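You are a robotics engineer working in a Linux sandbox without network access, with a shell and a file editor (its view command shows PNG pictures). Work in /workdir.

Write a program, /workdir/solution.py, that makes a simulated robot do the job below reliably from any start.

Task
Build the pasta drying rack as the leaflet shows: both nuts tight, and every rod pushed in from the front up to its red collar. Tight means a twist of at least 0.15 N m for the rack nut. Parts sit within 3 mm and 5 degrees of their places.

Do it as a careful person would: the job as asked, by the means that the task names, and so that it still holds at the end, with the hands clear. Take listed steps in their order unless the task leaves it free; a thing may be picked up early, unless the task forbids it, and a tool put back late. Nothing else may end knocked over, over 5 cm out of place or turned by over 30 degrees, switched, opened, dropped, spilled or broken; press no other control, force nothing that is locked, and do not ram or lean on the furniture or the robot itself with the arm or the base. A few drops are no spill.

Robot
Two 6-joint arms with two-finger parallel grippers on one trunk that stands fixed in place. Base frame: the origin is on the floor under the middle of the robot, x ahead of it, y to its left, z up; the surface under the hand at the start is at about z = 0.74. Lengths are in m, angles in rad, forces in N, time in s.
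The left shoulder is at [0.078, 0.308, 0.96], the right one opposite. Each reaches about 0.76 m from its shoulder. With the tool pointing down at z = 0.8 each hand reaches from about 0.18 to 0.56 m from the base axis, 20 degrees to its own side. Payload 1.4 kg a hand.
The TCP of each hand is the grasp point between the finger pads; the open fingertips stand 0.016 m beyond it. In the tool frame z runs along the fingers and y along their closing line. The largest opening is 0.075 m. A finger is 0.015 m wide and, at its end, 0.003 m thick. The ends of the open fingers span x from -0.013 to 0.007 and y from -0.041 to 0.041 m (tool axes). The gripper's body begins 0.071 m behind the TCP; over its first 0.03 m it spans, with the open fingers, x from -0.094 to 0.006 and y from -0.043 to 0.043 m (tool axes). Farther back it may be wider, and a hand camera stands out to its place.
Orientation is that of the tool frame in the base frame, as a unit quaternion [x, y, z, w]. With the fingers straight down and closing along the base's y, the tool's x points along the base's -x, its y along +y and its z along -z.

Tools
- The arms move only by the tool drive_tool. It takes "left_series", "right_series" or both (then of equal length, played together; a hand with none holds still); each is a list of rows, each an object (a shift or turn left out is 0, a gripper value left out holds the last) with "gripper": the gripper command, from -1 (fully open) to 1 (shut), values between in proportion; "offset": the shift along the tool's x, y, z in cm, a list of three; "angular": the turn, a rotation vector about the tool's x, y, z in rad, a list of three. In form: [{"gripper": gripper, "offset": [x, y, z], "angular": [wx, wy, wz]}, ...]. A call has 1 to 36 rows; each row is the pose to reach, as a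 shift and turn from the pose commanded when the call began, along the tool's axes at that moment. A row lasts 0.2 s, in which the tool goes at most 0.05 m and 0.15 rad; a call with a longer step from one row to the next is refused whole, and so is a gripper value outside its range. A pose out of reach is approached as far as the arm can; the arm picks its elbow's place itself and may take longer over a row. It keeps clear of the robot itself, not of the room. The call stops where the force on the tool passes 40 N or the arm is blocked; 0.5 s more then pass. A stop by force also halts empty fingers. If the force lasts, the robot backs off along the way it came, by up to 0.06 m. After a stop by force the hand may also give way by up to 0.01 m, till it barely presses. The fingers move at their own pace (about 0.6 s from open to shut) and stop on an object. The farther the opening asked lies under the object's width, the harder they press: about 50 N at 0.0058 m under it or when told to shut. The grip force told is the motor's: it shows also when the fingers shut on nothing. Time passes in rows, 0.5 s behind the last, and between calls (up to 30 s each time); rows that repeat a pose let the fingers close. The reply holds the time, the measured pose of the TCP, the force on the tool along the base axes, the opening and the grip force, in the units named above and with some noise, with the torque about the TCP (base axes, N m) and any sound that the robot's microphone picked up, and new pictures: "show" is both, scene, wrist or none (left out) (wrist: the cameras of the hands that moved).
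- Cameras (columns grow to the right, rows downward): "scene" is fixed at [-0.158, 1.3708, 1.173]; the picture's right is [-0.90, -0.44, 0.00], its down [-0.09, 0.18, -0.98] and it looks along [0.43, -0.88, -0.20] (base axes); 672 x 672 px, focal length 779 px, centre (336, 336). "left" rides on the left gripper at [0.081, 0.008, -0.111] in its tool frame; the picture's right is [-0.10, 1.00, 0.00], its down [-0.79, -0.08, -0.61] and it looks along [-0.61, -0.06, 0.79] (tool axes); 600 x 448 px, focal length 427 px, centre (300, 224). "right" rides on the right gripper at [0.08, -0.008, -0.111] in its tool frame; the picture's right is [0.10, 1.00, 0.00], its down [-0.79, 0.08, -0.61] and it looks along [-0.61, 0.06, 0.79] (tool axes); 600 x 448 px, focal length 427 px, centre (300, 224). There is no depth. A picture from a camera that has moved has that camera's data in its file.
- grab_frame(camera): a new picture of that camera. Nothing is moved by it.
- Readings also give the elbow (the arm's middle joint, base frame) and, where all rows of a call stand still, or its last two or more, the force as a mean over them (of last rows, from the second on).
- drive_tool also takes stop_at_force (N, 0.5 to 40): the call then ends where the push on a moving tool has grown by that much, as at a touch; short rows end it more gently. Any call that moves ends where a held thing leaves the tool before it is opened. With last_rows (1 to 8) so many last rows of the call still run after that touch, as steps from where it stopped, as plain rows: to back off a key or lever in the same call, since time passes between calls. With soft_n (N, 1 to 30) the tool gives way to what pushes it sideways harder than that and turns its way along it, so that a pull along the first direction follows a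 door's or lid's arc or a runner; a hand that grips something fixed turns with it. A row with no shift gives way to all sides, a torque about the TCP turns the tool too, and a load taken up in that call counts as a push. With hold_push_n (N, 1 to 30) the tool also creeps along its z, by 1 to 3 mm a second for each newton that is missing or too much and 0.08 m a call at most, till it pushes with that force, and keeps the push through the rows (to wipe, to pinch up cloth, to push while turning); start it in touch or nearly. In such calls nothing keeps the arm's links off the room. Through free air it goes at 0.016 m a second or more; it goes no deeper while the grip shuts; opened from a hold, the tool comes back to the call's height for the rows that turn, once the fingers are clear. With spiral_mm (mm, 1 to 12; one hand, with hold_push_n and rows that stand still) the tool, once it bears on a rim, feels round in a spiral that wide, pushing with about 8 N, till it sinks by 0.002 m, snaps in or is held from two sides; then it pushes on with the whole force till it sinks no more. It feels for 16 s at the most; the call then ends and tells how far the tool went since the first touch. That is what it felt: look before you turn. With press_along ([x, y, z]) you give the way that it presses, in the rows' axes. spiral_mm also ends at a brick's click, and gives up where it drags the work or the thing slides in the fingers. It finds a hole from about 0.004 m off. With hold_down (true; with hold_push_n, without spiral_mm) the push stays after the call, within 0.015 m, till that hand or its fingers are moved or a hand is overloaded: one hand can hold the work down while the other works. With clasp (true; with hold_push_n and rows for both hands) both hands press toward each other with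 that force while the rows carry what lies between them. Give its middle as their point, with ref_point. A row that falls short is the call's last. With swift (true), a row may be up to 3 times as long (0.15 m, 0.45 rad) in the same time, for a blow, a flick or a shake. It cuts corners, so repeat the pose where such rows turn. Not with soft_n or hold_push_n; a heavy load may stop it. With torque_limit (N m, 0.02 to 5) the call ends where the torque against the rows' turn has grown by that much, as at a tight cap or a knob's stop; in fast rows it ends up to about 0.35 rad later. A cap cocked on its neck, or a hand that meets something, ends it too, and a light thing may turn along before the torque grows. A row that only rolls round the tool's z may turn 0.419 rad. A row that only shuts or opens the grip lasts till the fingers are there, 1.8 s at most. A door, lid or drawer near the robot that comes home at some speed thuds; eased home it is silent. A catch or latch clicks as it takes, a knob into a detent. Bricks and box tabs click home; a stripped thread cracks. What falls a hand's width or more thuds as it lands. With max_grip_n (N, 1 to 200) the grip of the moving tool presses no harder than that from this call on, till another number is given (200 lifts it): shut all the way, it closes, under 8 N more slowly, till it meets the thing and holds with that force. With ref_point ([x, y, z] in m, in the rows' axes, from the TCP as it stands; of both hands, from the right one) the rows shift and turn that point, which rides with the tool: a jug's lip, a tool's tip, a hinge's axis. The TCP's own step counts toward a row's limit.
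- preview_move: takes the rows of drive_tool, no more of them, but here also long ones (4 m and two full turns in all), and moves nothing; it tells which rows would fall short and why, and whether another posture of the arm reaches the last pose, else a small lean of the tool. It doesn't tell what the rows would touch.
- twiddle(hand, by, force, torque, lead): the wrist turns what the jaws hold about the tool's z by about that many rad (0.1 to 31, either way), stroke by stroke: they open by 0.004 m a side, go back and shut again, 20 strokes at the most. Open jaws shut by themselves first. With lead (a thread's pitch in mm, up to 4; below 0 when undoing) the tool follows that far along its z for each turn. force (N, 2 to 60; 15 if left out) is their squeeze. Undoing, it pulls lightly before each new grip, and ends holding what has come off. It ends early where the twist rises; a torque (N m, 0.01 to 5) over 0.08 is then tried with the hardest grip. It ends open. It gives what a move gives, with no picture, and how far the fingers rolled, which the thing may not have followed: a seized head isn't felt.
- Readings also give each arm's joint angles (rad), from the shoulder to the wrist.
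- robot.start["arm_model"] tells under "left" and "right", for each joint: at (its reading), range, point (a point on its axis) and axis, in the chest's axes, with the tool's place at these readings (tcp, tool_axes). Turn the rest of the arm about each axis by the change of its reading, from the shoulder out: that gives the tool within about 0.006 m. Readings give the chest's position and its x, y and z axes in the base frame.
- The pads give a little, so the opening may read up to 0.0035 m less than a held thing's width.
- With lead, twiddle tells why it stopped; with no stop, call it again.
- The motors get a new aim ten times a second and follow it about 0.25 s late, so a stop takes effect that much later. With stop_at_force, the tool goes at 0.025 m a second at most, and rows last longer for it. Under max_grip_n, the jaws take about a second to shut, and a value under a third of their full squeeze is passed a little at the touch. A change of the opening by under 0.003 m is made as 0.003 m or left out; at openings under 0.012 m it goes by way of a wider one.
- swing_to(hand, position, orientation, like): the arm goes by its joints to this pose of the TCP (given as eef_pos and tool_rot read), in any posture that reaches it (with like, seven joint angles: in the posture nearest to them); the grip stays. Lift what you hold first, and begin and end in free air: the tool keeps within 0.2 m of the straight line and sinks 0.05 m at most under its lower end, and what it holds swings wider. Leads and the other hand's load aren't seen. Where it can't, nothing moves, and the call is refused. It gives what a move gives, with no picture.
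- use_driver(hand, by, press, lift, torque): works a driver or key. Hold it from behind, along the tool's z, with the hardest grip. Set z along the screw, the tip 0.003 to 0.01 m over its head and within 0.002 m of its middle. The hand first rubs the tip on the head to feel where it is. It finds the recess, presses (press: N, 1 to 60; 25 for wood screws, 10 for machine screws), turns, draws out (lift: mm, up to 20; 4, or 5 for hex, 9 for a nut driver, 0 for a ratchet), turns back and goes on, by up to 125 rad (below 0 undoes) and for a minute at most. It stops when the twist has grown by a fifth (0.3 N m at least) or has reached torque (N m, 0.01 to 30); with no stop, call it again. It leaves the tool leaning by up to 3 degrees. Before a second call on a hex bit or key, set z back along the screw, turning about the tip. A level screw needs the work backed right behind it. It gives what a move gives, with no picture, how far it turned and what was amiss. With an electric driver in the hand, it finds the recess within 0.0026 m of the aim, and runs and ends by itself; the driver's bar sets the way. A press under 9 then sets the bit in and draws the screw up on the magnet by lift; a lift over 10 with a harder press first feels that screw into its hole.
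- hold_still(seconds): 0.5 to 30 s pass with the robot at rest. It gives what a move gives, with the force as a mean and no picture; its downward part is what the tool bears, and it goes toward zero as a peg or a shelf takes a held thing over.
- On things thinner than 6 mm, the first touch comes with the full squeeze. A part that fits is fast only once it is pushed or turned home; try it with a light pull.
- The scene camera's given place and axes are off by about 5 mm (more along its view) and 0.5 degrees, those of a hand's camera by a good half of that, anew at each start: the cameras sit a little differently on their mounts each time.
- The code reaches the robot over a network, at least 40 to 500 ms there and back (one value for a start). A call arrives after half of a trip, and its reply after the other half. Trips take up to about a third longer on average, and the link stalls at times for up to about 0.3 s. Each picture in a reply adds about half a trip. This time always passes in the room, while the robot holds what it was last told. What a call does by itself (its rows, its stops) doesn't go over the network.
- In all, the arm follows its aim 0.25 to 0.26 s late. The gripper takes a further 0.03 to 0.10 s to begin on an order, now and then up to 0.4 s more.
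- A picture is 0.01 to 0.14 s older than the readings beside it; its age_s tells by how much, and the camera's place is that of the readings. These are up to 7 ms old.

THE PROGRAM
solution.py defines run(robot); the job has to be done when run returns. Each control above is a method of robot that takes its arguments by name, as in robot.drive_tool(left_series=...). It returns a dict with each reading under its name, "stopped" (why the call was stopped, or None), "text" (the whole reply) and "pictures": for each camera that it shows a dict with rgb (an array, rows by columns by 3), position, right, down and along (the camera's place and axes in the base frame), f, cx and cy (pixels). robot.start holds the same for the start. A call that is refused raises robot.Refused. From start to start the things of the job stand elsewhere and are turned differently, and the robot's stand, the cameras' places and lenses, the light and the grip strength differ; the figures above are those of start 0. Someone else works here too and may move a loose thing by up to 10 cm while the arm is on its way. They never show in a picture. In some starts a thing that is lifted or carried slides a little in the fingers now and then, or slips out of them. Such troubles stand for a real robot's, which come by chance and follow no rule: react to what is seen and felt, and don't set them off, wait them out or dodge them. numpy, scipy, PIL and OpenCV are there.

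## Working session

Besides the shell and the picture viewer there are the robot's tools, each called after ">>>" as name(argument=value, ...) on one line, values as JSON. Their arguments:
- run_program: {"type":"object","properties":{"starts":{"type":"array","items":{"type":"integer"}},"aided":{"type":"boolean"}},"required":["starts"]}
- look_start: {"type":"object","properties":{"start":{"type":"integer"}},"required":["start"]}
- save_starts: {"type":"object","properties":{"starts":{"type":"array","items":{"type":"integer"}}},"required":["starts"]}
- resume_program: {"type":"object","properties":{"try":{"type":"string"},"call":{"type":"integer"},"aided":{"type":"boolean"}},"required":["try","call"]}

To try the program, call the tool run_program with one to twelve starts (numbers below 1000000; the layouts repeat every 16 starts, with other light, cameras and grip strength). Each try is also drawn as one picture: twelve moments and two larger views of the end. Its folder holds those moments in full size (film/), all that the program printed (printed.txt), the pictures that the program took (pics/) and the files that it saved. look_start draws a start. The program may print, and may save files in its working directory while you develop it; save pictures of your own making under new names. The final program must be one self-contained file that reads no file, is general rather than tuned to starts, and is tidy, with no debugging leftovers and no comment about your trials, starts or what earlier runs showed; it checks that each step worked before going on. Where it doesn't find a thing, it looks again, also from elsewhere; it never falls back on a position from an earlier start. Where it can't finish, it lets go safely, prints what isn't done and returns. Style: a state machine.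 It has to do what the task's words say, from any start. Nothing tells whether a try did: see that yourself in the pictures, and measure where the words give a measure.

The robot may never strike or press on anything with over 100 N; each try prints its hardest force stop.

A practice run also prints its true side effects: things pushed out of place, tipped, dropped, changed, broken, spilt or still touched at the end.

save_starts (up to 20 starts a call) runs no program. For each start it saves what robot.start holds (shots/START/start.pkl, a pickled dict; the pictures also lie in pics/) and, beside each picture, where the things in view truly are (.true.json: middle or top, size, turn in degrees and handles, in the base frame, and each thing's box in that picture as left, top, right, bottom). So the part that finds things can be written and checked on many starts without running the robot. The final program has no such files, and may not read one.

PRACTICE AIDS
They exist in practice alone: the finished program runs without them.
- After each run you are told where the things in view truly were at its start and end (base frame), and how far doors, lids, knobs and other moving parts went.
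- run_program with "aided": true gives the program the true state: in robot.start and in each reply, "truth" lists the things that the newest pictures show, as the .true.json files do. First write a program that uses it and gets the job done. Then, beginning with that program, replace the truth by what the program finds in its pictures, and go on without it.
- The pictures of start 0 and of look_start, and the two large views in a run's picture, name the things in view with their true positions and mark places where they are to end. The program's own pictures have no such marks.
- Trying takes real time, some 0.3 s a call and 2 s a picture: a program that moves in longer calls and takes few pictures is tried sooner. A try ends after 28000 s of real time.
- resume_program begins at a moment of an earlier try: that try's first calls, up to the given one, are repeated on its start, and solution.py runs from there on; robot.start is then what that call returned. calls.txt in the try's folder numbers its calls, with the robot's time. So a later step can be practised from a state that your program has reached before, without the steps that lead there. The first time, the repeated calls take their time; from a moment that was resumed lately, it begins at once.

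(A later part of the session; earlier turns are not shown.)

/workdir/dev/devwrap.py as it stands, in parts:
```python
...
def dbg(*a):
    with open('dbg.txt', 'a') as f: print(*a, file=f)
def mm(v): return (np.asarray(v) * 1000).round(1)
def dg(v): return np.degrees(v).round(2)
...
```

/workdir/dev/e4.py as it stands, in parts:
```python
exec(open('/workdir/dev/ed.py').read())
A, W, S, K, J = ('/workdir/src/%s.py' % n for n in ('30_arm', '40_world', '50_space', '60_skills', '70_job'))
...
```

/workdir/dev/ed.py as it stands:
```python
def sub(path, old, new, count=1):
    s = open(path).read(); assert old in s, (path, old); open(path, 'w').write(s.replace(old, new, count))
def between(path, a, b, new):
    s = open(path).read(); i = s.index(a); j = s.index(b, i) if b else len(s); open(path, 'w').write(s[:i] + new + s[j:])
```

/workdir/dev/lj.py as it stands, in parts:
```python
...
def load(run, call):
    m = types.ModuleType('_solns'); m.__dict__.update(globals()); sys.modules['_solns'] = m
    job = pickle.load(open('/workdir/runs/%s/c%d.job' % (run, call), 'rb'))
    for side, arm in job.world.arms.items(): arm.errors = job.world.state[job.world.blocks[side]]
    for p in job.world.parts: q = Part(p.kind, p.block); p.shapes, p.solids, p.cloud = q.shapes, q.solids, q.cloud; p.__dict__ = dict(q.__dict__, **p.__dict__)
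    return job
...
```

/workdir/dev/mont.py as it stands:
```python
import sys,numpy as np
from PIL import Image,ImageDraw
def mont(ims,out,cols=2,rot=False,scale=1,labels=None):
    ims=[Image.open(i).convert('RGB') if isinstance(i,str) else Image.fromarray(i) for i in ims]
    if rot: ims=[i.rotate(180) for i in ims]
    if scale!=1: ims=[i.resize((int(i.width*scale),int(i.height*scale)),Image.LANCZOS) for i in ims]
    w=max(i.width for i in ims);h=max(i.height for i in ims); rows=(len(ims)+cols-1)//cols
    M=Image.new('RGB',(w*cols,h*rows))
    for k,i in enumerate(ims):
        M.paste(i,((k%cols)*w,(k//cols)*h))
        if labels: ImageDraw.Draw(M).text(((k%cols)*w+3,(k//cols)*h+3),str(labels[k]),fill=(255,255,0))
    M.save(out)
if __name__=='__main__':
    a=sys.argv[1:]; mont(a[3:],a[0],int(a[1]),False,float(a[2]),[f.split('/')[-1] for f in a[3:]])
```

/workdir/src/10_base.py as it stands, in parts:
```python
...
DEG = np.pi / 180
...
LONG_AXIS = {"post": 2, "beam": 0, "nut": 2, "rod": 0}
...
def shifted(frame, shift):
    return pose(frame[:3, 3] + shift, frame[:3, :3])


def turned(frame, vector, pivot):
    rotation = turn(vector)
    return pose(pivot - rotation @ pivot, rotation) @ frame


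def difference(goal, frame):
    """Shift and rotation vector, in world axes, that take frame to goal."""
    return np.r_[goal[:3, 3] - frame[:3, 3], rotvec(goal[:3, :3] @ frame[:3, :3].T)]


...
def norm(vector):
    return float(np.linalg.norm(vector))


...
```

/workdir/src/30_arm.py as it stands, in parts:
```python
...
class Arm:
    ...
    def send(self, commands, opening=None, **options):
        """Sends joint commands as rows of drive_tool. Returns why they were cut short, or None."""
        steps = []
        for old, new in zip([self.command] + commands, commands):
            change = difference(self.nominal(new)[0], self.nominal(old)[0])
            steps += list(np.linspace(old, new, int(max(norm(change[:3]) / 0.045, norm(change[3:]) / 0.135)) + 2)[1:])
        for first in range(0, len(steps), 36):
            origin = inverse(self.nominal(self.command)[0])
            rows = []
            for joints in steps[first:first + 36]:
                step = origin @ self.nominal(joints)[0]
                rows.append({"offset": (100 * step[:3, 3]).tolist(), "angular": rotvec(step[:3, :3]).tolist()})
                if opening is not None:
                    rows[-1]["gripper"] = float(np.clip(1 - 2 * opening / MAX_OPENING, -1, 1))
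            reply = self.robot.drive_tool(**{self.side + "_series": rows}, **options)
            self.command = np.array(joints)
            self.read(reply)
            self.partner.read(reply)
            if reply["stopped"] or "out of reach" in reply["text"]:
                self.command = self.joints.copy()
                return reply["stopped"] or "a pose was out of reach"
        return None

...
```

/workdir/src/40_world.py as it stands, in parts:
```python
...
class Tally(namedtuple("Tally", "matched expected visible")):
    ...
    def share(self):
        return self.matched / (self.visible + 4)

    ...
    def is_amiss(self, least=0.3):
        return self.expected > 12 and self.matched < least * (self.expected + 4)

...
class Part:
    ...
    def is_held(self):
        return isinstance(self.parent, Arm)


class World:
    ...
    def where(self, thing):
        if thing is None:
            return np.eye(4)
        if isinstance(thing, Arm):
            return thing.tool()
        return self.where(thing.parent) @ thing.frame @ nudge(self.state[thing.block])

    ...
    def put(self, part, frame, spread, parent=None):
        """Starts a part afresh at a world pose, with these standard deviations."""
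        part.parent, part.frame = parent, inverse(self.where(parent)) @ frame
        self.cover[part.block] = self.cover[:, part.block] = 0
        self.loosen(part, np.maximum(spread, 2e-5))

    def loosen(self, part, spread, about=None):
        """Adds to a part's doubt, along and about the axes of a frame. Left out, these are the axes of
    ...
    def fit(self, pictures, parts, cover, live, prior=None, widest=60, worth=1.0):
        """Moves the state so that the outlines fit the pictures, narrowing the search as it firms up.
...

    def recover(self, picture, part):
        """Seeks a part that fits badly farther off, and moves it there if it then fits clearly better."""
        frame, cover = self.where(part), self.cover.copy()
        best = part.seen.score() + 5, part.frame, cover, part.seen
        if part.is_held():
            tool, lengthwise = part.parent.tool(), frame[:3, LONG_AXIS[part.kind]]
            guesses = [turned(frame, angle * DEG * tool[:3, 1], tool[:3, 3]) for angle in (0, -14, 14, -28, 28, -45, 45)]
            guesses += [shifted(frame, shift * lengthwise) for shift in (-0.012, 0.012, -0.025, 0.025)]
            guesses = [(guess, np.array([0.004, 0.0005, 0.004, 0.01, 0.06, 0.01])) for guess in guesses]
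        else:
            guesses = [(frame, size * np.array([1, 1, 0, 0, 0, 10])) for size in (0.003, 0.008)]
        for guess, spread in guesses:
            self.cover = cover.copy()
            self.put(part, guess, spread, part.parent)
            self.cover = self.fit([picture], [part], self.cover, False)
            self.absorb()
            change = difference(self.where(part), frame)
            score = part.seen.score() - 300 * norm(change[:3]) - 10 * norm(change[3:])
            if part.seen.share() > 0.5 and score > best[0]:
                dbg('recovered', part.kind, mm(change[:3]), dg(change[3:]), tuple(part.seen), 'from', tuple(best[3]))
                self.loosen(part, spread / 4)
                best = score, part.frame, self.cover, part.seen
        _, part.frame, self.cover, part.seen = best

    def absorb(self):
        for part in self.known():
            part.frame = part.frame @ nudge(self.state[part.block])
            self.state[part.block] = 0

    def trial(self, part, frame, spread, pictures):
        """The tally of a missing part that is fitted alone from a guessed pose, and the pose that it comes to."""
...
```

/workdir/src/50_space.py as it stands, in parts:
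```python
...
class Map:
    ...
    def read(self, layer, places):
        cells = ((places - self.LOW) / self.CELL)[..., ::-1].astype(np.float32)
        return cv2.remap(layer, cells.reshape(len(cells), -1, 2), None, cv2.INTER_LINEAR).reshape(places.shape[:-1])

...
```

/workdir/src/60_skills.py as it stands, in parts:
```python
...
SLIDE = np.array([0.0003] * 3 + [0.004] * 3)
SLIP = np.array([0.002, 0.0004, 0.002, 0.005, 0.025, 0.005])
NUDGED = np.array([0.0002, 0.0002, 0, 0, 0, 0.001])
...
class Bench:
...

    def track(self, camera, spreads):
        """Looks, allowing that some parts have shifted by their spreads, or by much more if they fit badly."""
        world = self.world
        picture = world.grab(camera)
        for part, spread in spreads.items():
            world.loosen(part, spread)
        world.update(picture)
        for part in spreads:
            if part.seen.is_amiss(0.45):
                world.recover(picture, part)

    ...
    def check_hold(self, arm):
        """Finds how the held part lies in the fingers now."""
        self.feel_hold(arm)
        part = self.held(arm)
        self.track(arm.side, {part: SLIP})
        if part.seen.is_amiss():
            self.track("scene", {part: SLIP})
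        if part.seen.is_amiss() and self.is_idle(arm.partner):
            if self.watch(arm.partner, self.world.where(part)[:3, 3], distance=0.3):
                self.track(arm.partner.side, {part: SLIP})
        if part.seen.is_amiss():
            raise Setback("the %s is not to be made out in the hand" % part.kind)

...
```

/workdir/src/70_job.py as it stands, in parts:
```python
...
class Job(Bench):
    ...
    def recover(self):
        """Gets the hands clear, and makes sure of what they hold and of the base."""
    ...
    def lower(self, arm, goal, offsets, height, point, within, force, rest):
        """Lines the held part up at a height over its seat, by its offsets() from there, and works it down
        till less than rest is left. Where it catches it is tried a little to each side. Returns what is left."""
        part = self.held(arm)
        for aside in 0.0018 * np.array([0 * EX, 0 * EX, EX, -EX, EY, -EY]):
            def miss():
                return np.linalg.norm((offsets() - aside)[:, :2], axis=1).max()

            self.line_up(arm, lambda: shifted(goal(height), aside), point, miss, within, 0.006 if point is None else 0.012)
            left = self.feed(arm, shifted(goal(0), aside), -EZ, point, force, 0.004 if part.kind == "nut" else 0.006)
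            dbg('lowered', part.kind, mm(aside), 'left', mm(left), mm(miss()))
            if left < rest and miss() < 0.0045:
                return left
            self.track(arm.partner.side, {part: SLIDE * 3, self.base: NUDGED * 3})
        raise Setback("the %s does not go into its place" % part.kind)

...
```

```bash
cd /workdir; for r in 64 67; do echo "-- $r"; grep -E "=====|####|!!!!|found|^pick|lay down|lowered|released|re-anchor" runs/026_start$r/dbg.txt | cut -c1-150; done
```

```text
-- 64
===== SURVEY call 0 t 0.0
===== SHIFT call 39 t 70.5
===== POST call 39 t 70.5
pick post left cost 0.00 [  0.   0. 170.] 35.0
lowered post [0. 0. 0.] left 0.7 2.8
released post [(41, 46, 56), (47, 47, 47), (83, 84, 85)] [-0.   0.1  1. ] [-0.17 -0.17 -0.08]
===== POST call 87 t 173.2
pick post right cost 0.20 [  0.   0. 165.] 47.0
#### DROP post [ 403.9 -183.6  808.1] call 100
lowered post [0. 0. 0.] left 17.6 1.2
lowered post [0. 0. 0.] left 17.9 2.0
lowered post [1.8 0.  0. ] left 17.5 1.5
lowered post [-1.8 -0.  -0. ] left 17.7 0.8
lowered post [0.  1.8 0. ] left 17.7 1.3
lowered post [-0.  -1.8 -0. ] left 16.8 2.6
!!!!! SETBACK POST the post does not go into its place call 198
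===== RECOVER call 198 t 350.4
===== POST call 203 t 355.9
lowered post [0. 0. 0.] left 13.5 6.1
lowered post [0. 0. 0.] left 0.3 0.8
released post [(40, 53, 53), (34, 34, 34), (26, 26, 29)] [ 0.1 -0.1  0.4] [ 0.14 -0.07  0.11]
===== BEAM call 265 t 444.5
pick beam left cost 0.36 [40.  0.  8.] 15.0
lowered beam [0. 0. 0.] left -0.3 1.1
released beam [(82, 83, 120), (71, 74, 84), (65, 65, 74)] [ 0.3 -0.4  0.2] [-0.13 -0.04  0.02]
===== NUT call 330 t 601.8
pick nut left cost 1.31 [-5.8  0.  19.8] 25.0
#### DROP nut [393.  267.8 966.3] call 344
!!!!! SETBACK NUT the nut slipped out of the left hand call 347
===== RECOVER call 347 t 653.8
===== SEARCH call 350 t 656.2
found nut [358.2 209.6 751.2] [-0.02  0.15 -0.99]
===== NUT call 359 t 682.5
!!!!! SETBACK NUT the nut is out of reach call 359
===== RECOVER call 359 t 682.5
===== NUT call 362 t 692.8
!!!!! SETBACK NUT the nut is out of reach call 362
===== RECOVER call 362 t 692.8
===== NUT call 365 t 699.5
pick nut left cost 1.90 [-6.7  0.  19. ] 32.0
#### DROP nut [ 255.8  102.7 1051.5] call 379
!!!!! SETBACK NUT the nut slipped out of the left hand call 382
===== RECOVER call 382 t 739.5
===== SEARCH call 385 t 741.9
!!!!! SETBACK SEARCH the left arm was stopped: a pose was out of reach call 389
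===== RECOVER call 389 t 756.5
===== SEARCH call 392 t 759.0
found nut [435.6 127.2 781.8] [0.62 0.77 0.12]
===== NUT call 403 t 853.9
!!!!! SETBACK NUT the nut is out of reach call 403
===== RECOVER call 403 t 853.9
===== NUT call 406 t 865.1
!!!!! SETBACK NUT the nut is out of reach call 406
-- 67
===== SURVEY call 0 t 0.0
===== SHIFT call 39 t 66.6
===== POST call 39 t 66.6
pick post left cost 0.60 [  0.   0. 160.] 62.0
#### DROP post [615.6 181.7 810. ] call 52
!!!!! SETBACK POST the post slipped out of the left hand call 55
===== RECOVER call 55 t 116.4
===== SEARCH call 58 t 118.5
found post [612.3 181.9 853.8] [-0.  0.  1.]
===== POST call 67 t 137.9
pick post left cost 0.07 [  0.   0. 170.] 35.0
lowered post [0. 0. 0.] left 0.3 1.8
released post [(23, 26, 27), (44, 48, 49), (61, 61, 86)] [-0.   0.   0.3] [-0.05 -0.13 -0.02]
===== POST call 107 t 199.3
pick post left cost 0.75 [  0.   0. 160.] 62.0
#### DROP post [ 484.3 -151.1  805.4] call 120
!!!!! SETBACK POST the post cannot be lined up call 165
===== RECOVER call 165 t 301.3
===== POST call 170 t 306.3
lowered post [0. 0. 0.] left -0.1 0.7
released post [(52, 52, 63), (24, 24, 24), (72, 72, 88)] [ 0.1 -0.   0.5] [-0.04  0.26 -0.07]
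===== BEAM call 206 t 354.5
pick beam right cost 0.52 [-65.   0.   8.] 15.0
#### DROP beam [375.8 -57.  980.5] call 220
!!!!! SETBACK BEAM the beam slipped out of the right hand call 223
===== RECOVER call 223 t 422.4
===== SEARCH call 226 t 424.6
found beam [380.2 -46.  768.9] [-0.26 -0.96 -0.07]
===== BEAM call 235 t 444.6
pick beam left cost 0.53 [-65.   0.   8.] 15.0
lowered beam [0. 0. 0.] left 0.4 1.0
released beam [(83, 83, 96), (51, 71, 71), (64, 64, 84)] [-0.2 -0.1  0.1] [-0.08 -0.02  0.01]
===== NUT call 291 t 583.6
pick nut left cost 1.33 [-6.7  0.  19. ] 32.0
#### DROP nut [458.7 322.9 966.1] call 305
!!!!! SETBACK NUT the nut slipped out of the left hand call 308
===== RECOVER call 308 t 623.1
===== SEARCH call 311 t 625.3
!!!!! SETBACK SEARCH a nut is not to be found call 341
===== RECOVER call 341 t 757.2
===== SEARCH call 344 t 769.1
!!!!! SETBACK SEARCH a nut is not to be found call 371
```

```bash
cd /workdir; cat dev/lg.sh; grep -n -E "=====|!!!!|^pick|grasp" runs/024_start52/dbg.txt | head -12; sed -n 88,104p runs/024_start52/calls.txt | cut -c1-120; echo; awk '/DROP post/{f=1} f{print; n++} n>16{exit}' runs/026_start64/dbg.txt | cut -c1-200
```

```text
#!/bin/bash
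# lg.sh run_start from_call to_call : dbg lines between state markers
awk -v a=$2 -v b=$3 '/^=====/{n=$4} {if (n>=a && n<b) print}' runs/$1/dbg.txt | cut -c1-${4:-170}
1:===== SURVEY call 0 t 0.0
20:===== SHIFT call 39 t 73.3
22:===== POST call 39 t 73.3
23:pick post left cost 0.60 [  0.   0. 160.] 62.0
28:grasp post left width 25.5 miss [ 0.2 -0.5  0.3]
77:===== POST call 94 t 194.6
78:pick post left cost 0.60 [  0.   0. 160.] 62.0
83:grasp post left width 25.5 miss [-0.   0.3  0.4]
87:!!!!! SETBACK POST the post slipped out of the left hand call 105
88:===== RECOVER call 105 t 225.8
90:===== SEARCH call 106 t 225.8
124:===== POST call 139 t 321.5
88 189.2 s drive_tool
89 190.8 s drive_tool
90 192.4 s drive_tool
91 194.6 s drive_tool
92 194.8 s grab_frame
93 196.1 s grab_frame
94 196.7 s grab_frame
95 206.8 s drive_tool
96 212.4 s drive_tool
97 212.7 s grab_frame
98 214.7 s drive_tool
99 215.0 s grab_frame
100 217.5 s drive_tool
101 218.6 s drive_tool
102 220.2 s drive_tool
103 222.1 s drive_tool
104 222.3 s grab_frame

#### DROP post [ 403.9 -183.6  808.1] call 100
  pic 18 c105 right jump [ 0.3 -0.   0.4] [ 0.12 -0.17 -0.07] 0.6s base:34/38/38 beam:45/65/65 rest:38/41/47 post:14/16/22 nut:17/26/26
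      held post est-true [-1.   1.7 22.6] true [0.387, -0.199, 0.89] -1.0 5 inhand [120.    0.5 110.6] [-0.35  0.06  0.24]
  pic 19 c106 scene jump [-0.  0. -0.] [-0.   -0.01  0.  ] 0.4s base:57/63/63 beam:112/113/113 rest:57/57/57 post:85/86/86,38/43/75 nut:8/10/10,25/28/28
      held post est-true [-1.   1.7 22.6] true [0.387, -0.199, 0.89] -1.0 5 inhand [119.7   0.4 110.8] [-0.37 -0.1   0.16]
doubts [4.8]
watch left off 4.49 rise 10 0
  pic 20 c108 left jump [ 0.   0.4 -1.3] [ 0.22  0.03 -0.05] 0.3s base:26/31/34 beam:3/13/13 post:15/15/57 nut:10/14/16
      held post est-true [ 0.3  2.  22.4] true [0.386, -0.199, 0.89] -1.0 5 inhand [119.6   0.4 110.9] [-0.35 -0.18  0.17]
doubts [3.8]
watch left off -2.11 rise 35 0.11
  pic 21 c110 left jump [-0.3  0.3 -0.4] [ 0.13 -0.13 -0.07] 0.3s base:53/62/62 rest:31/31/31 post:18/39/74 nut:10/10/10
      held post est-true [ 0.6  1.6 22.5] true [0.386, -0.199, 0.89] -1.0 5 inhand [120.1   0.3 110.6] [-0.29 -0.17  0.17]
  pic 22 c111 left jump [-0.1 -0.  -0. ] [-0.01 -0.02  0.  ] 0.5s base:55/62/62 rest:30/31/31 post:18/41/74 nut:10/10/10
      held post est-true [ 0.6  0.6 22.6] true [0.386, -0.199, 0.89] -1.0 5 inhand [120.3   0.3 110.3] [-0.25 -0.49  0.19]
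recovered post [-1.4  2.6 -0.7] [ 2.85 -0.07 -0.03] (46, 47, 74) from (18, 41, 74)
recovered post [ -1.2   3.6 -12.5] [ 2.85 -0.07 -0.04] (52, 53, 78) from (46, 47, 74)
```

```bash
cd /workdir; python3 - <<'E'
import pickle,numpy as np
np.set_printoptions(precision=3,suppress=True)
L=pickle.load(open('runs/026_start64/log.pkl','rb'))
for c in (386,387,388):
    n,kw,r=L[c]; print(c,n,r.get('text','')[:420].replace('\n',' | '), r.get('left_joint angles'))
E
dev/lg.sh 026_start64 392 403 150 | grep -v held | head -30; ls runs/026_start64/fit | tail -1; dev/lg.sh 026_start64 350 359 150 | grep "pic "
```

```text
386 grab_frame taken None
387 drive_tool clock: 748.0 | left_eef_pos: [0.1761, 0.2024, 0.9428] | left_tool_rot: [0.637, 0.768, 0.015, -0.066] | left_ft_force: [-0.9, -1.1, 0.7] | left_ft_torque: [0.03, -0.01, 0.04] | left_grip_width: 0.0701 | left_finger_force: 0.1 | left_joint angles: [0.855, -0.185, 0.0, 2.171, 1.292, 1.58, -0.529] | left_elbow: [0.0407, 0.322, 1.2191] | right_eef_pos: [0.2485, -0.4728, 1.0001] | right_tool_rot: [0.131, 0.988, -0.016, 0.084] | right_ft_force:  [0.855, -0.185, 0.0, 2.171, 1.292, 1.58, -0.529]
388 grab_frame taken None
===== SEARCH call 392 t 759.0
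  pic 89 c393 scene jump [0.  0.1 0. ] [ 0. -0. -0.] 0.2s base:49/58/58 beam:84/86/129 rest:57/57/57 post:85/85/86,61/61/82 nut:21/27/37
watch left off -37.5 rise 65 0.05
  pic 90 c395 left jump [-0.1 -0.  -0. ] [-0.02 -0.01  0.02] 0.2s base:8/8/8 post:15/15/15 nut:7/10/19
watch left off 0.0 rise 50 0
  pic 91 c397 left jump [ 0.4 -0.4  0.2] [-0.06 -0.14 -0.01] 0.2s base:11/11/11 rest:18/18/18 post:3/3/3
watch left off 25.0 rise 50 0
  pic 92 c401 left jump [0.1 0.2 0.2] [ 0.07 -0.07 -0.  ] 0.2s base:21/26/26 rest:38/38/49 post:0/0/3
watch left off 50.0 rise 50 0
  pic 93 c403 left jump [-0.1  0.1 -0.2] [ 0.01  0.05 -0.01] 0.2s base:26/31/31 rest:37/46/55
admit nut [436.3 127.4 770.6] [-0.07  0.04  1.  ] (30, 49, 62)
admit nut [434.3 126.8 792.6] [ 0.11  0.08 -0.99] (34, 53, 97)
admit nut [424.9 124.9 781.2] [0.97 0.21 0.07] (39, 52, 90)
admit nut [429.1 119.1 780.5] [0.62 0.77 0.13] (48, 56, 84)
admit nut [435.9 116.8 779.8] [-0.03  0.98  0.18] (38, 48, 80)
admit nut [442.5 118.6 779. ] [-0.6   0.78  0.18] (24, 37, 80)
admit nut [445.8 128.  780. ] [-0.99 -0.08  0.14] (27, 37, 71)
admit nut [442.8 136.1 781.4] [-0.61 -0.79  0.04] (42, 47, 72)
admit nut [436.  137.8 781.8] [-0.03 -1.   -0.04] (29, 46, 75)
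admit nut [426.8 135.4 780.7] [ 0.72 -0.68  0.1 ] (28, 51, 87)
found nut [435.6 127.2 781.8] [0.62 0.77 0.12]
094.jpg
  pic 75 c351 scene jump [-0.   0.   0.1] [ 0. -0.  0.] 0.3s base:52/58/58 beam:44/46/69 rest:57/57/57 post:85/86/86,60/61/79 nut:13/17/17
  pic 76 c353 left jump [ 0.1 -0.   0. ] [-0.03 -0.07  0.02] 0.2s base:32/32/32 rest:31/31/31 post:68/68/74
  pic 77 c355 left jump [0.1 0.  0. ] [ 0.03 -0.    0.01] 0.2s base:32/36/36 rest:38/38/39 post:26/26/38,35/35/44
  pic 78 c357 left jump [-0.  -0.   0.2] [-0.09 -0.03  0.01] 0.1s base:34/35/35 beam:2/2/2 rest:48/48/48 post:69/71/77
  pic 79 c359 left jump [ 0.2 -0.  -0.1] [-0.01 -0.12 -0.05] 0.1s base:19/19/19 rest:39/40/42 post:75/75/77
```

```bash
cd /workdir; python3 - <<'E'
import pickle,numpy as np
L=pickle.load(open('runs/026_start64/log.pkl','rb'))
n,kw,r=L[389]; print(n,r['text'][-330:]); print(r['left_joint angles'])
E
python3 dev/mont.py /tmp/m.png 3 0.7 runs/026_start64/fit/077.jpg runs/026_start64/fit/078.jpg runs/026_start64/fit/092.jpg
```

```text
drive_tool 1, -0.02]
right_grip_width: 0.0747
right_finger_force: 0.1
right_joint angles: [-0.71, -0.056, 0.0, 1.784, 1.255, 1.506, -0.442]
right_elbow: [0.0641, -0.3031, 1.2241]
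left joints allow a turn about the tool's z of: [0.0, -1.92]
chest position: [0.0001, 0.0, 0.9599]
chest axes: [[1.0, 0.0, 0.0], [0.0, 1.0, 0.0], [0.0, 0.0, 1.0]]
[0.628, -0.75, 0.0, 2.187, 1.494, 1.578, -0.707]
```

View /tmp/m.png

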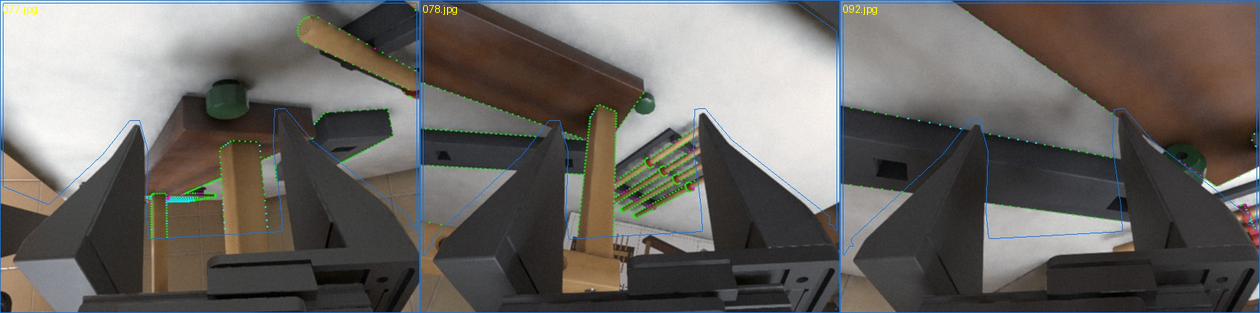

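```bash
cd /workdir; python3 - <<'E'
import pickle,numpy as np
exec(open('/workdir/dev/lj.py').read())
L=pickle.load(open('runs/026_start64/log.pkl','rb'))
n,kw,r=L[389]; print([l for l in r['text'].split('\n') if 'reach' in l or 'stop' in l]); print(r['left_eef_pos'], len(kw['left_series']))
job=load('026_start64',385); print(job.arms[0].limits)
E
```

```text
["left hand out of reach, approached as far as the arm can: row 13 (row 13: the arm would meet the robot's body; short by 0.003 m and 0.035 rad)"]
[0.1521, 0.2698, 1.0035] 36
[[-2.5831  3.0194]
 [-1.5359  2.0595]
 [ 0.54    3.0543]
 [-1.5359  1.5359]
 [ 0.0349  3.1067]
 [-2.0595  2.0595]]
```

```bash
cd /workdir; python3 - <<'E'
exec(open('dev/ed.py').read())
sub('src/30_arm.py','''            if reply["stopped"] or "out of reach" in reply["text"]:''','''            if reply["stopped"] or ("out of reach" in reply["text"] and np.abs(self.joints - joints).max() > 0.04):''')
between('src/40_world.py','    def recover(self, picture, part):','    def absorb','''    def recover(self, picture, part):
        """Seeks a part that fits badly farther off, and moves it there if it then fits clearly better."""
        frame, cover = self.where(part), self.cover.copy()
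        best = part.seen.score() + 5, part.frame, cover, part.seen

        def guesses():
            if not part.is_held():
                yield from ((frame, size * np.array([1, 1, 0, 0, 0, 10])) for size in (0.003, 0.008))
                return
            tool, spread = part.parent.tool(), np.array([0.004, 0.0005, 0.004, 0.01, 0.06, 0.01])
            for angle in (0, -14, 14, -28, 28, -45, 45):
                yield turned(frame, angle * DEG * tool[:3, 1], tool[:3, 3]), spread
            middle = tool @ best[1]
            for shift in (-0.008, 0.008, -0.016, 0.016, -0.026, 0.026):
                yield shifted(middle, shift * middle[:3, LONG_AXIS[part.kind]]), spread / 2

        for guess, spread in guesses():
            self.cover = cover.copy()
            self.put(part, guess, spread, part.parent)
            self.cover = self.fit([picture], [part], self.cover, False)
            self.absorb()
            change = difference(self.where(part), frame)
            score = part.seen.score() - 200 * norm(change[:3]) - 10 * norm(change[3:])
            if part.seen.share() > 0.5 and score > best[0]:
                dbg('recovered', part.kind, mm(change[:3]), dg(change[3:]), tuple(part.seen), 'from', tuple(best[3]))
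                self.loosen(part, spread / 4)
                best = score, part.frame, self.cover, part.seen
        _, part.frame, self.cover, part.seen = best

''')
sub('src/60_skills.py','''    def track(self, camera, spreads):
        """Looks, allowing that some parts have shifted by their spreads, or by much more if they fit badly."""''','''    def track(self, camera, spreads, least=0.45):
        """Looks, allowing that some parts have shifted by their spreads, or by much more if they fit badly."""''')
sub('src/60_skills.py','''            if part.seen.is_amiss(0.45):
                world.recover''','''            if part.seen.is_amiss(least):
                world.recover''')
sub('src/60_skills.py','''        self.track(arm.side, {part: SLIP})
        if part.seen.is_amiss():
            self.track("scene"''','''        self.track(arm.side, {part: SLIP}, 0.75)
        if part.seen.is_amiss():
            self.track("scene"''')
sub('src/70_job.py','''                if part.seen.is_amiss(0.45):
                    self.track(arm.partner.side, {part: SLIP})''','''                if part.seen.is_amiss(0.7):
                    self.track(arm.partner.side, {part: SLIP}, 0.75)''')
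sub('src/70_job.py','''            self.track(arm.partner.side, {part: SLIDE * 3, self.base: NUDGED * 3})''','''            self.track(arm.partner.side, {part: SLIDE * 3, self.base: NUDGED * 3}, 0.9)''')
E
dev/build.sh dev dev/hooks.py dev/xl.py
```

```text
2550 solution.py
```

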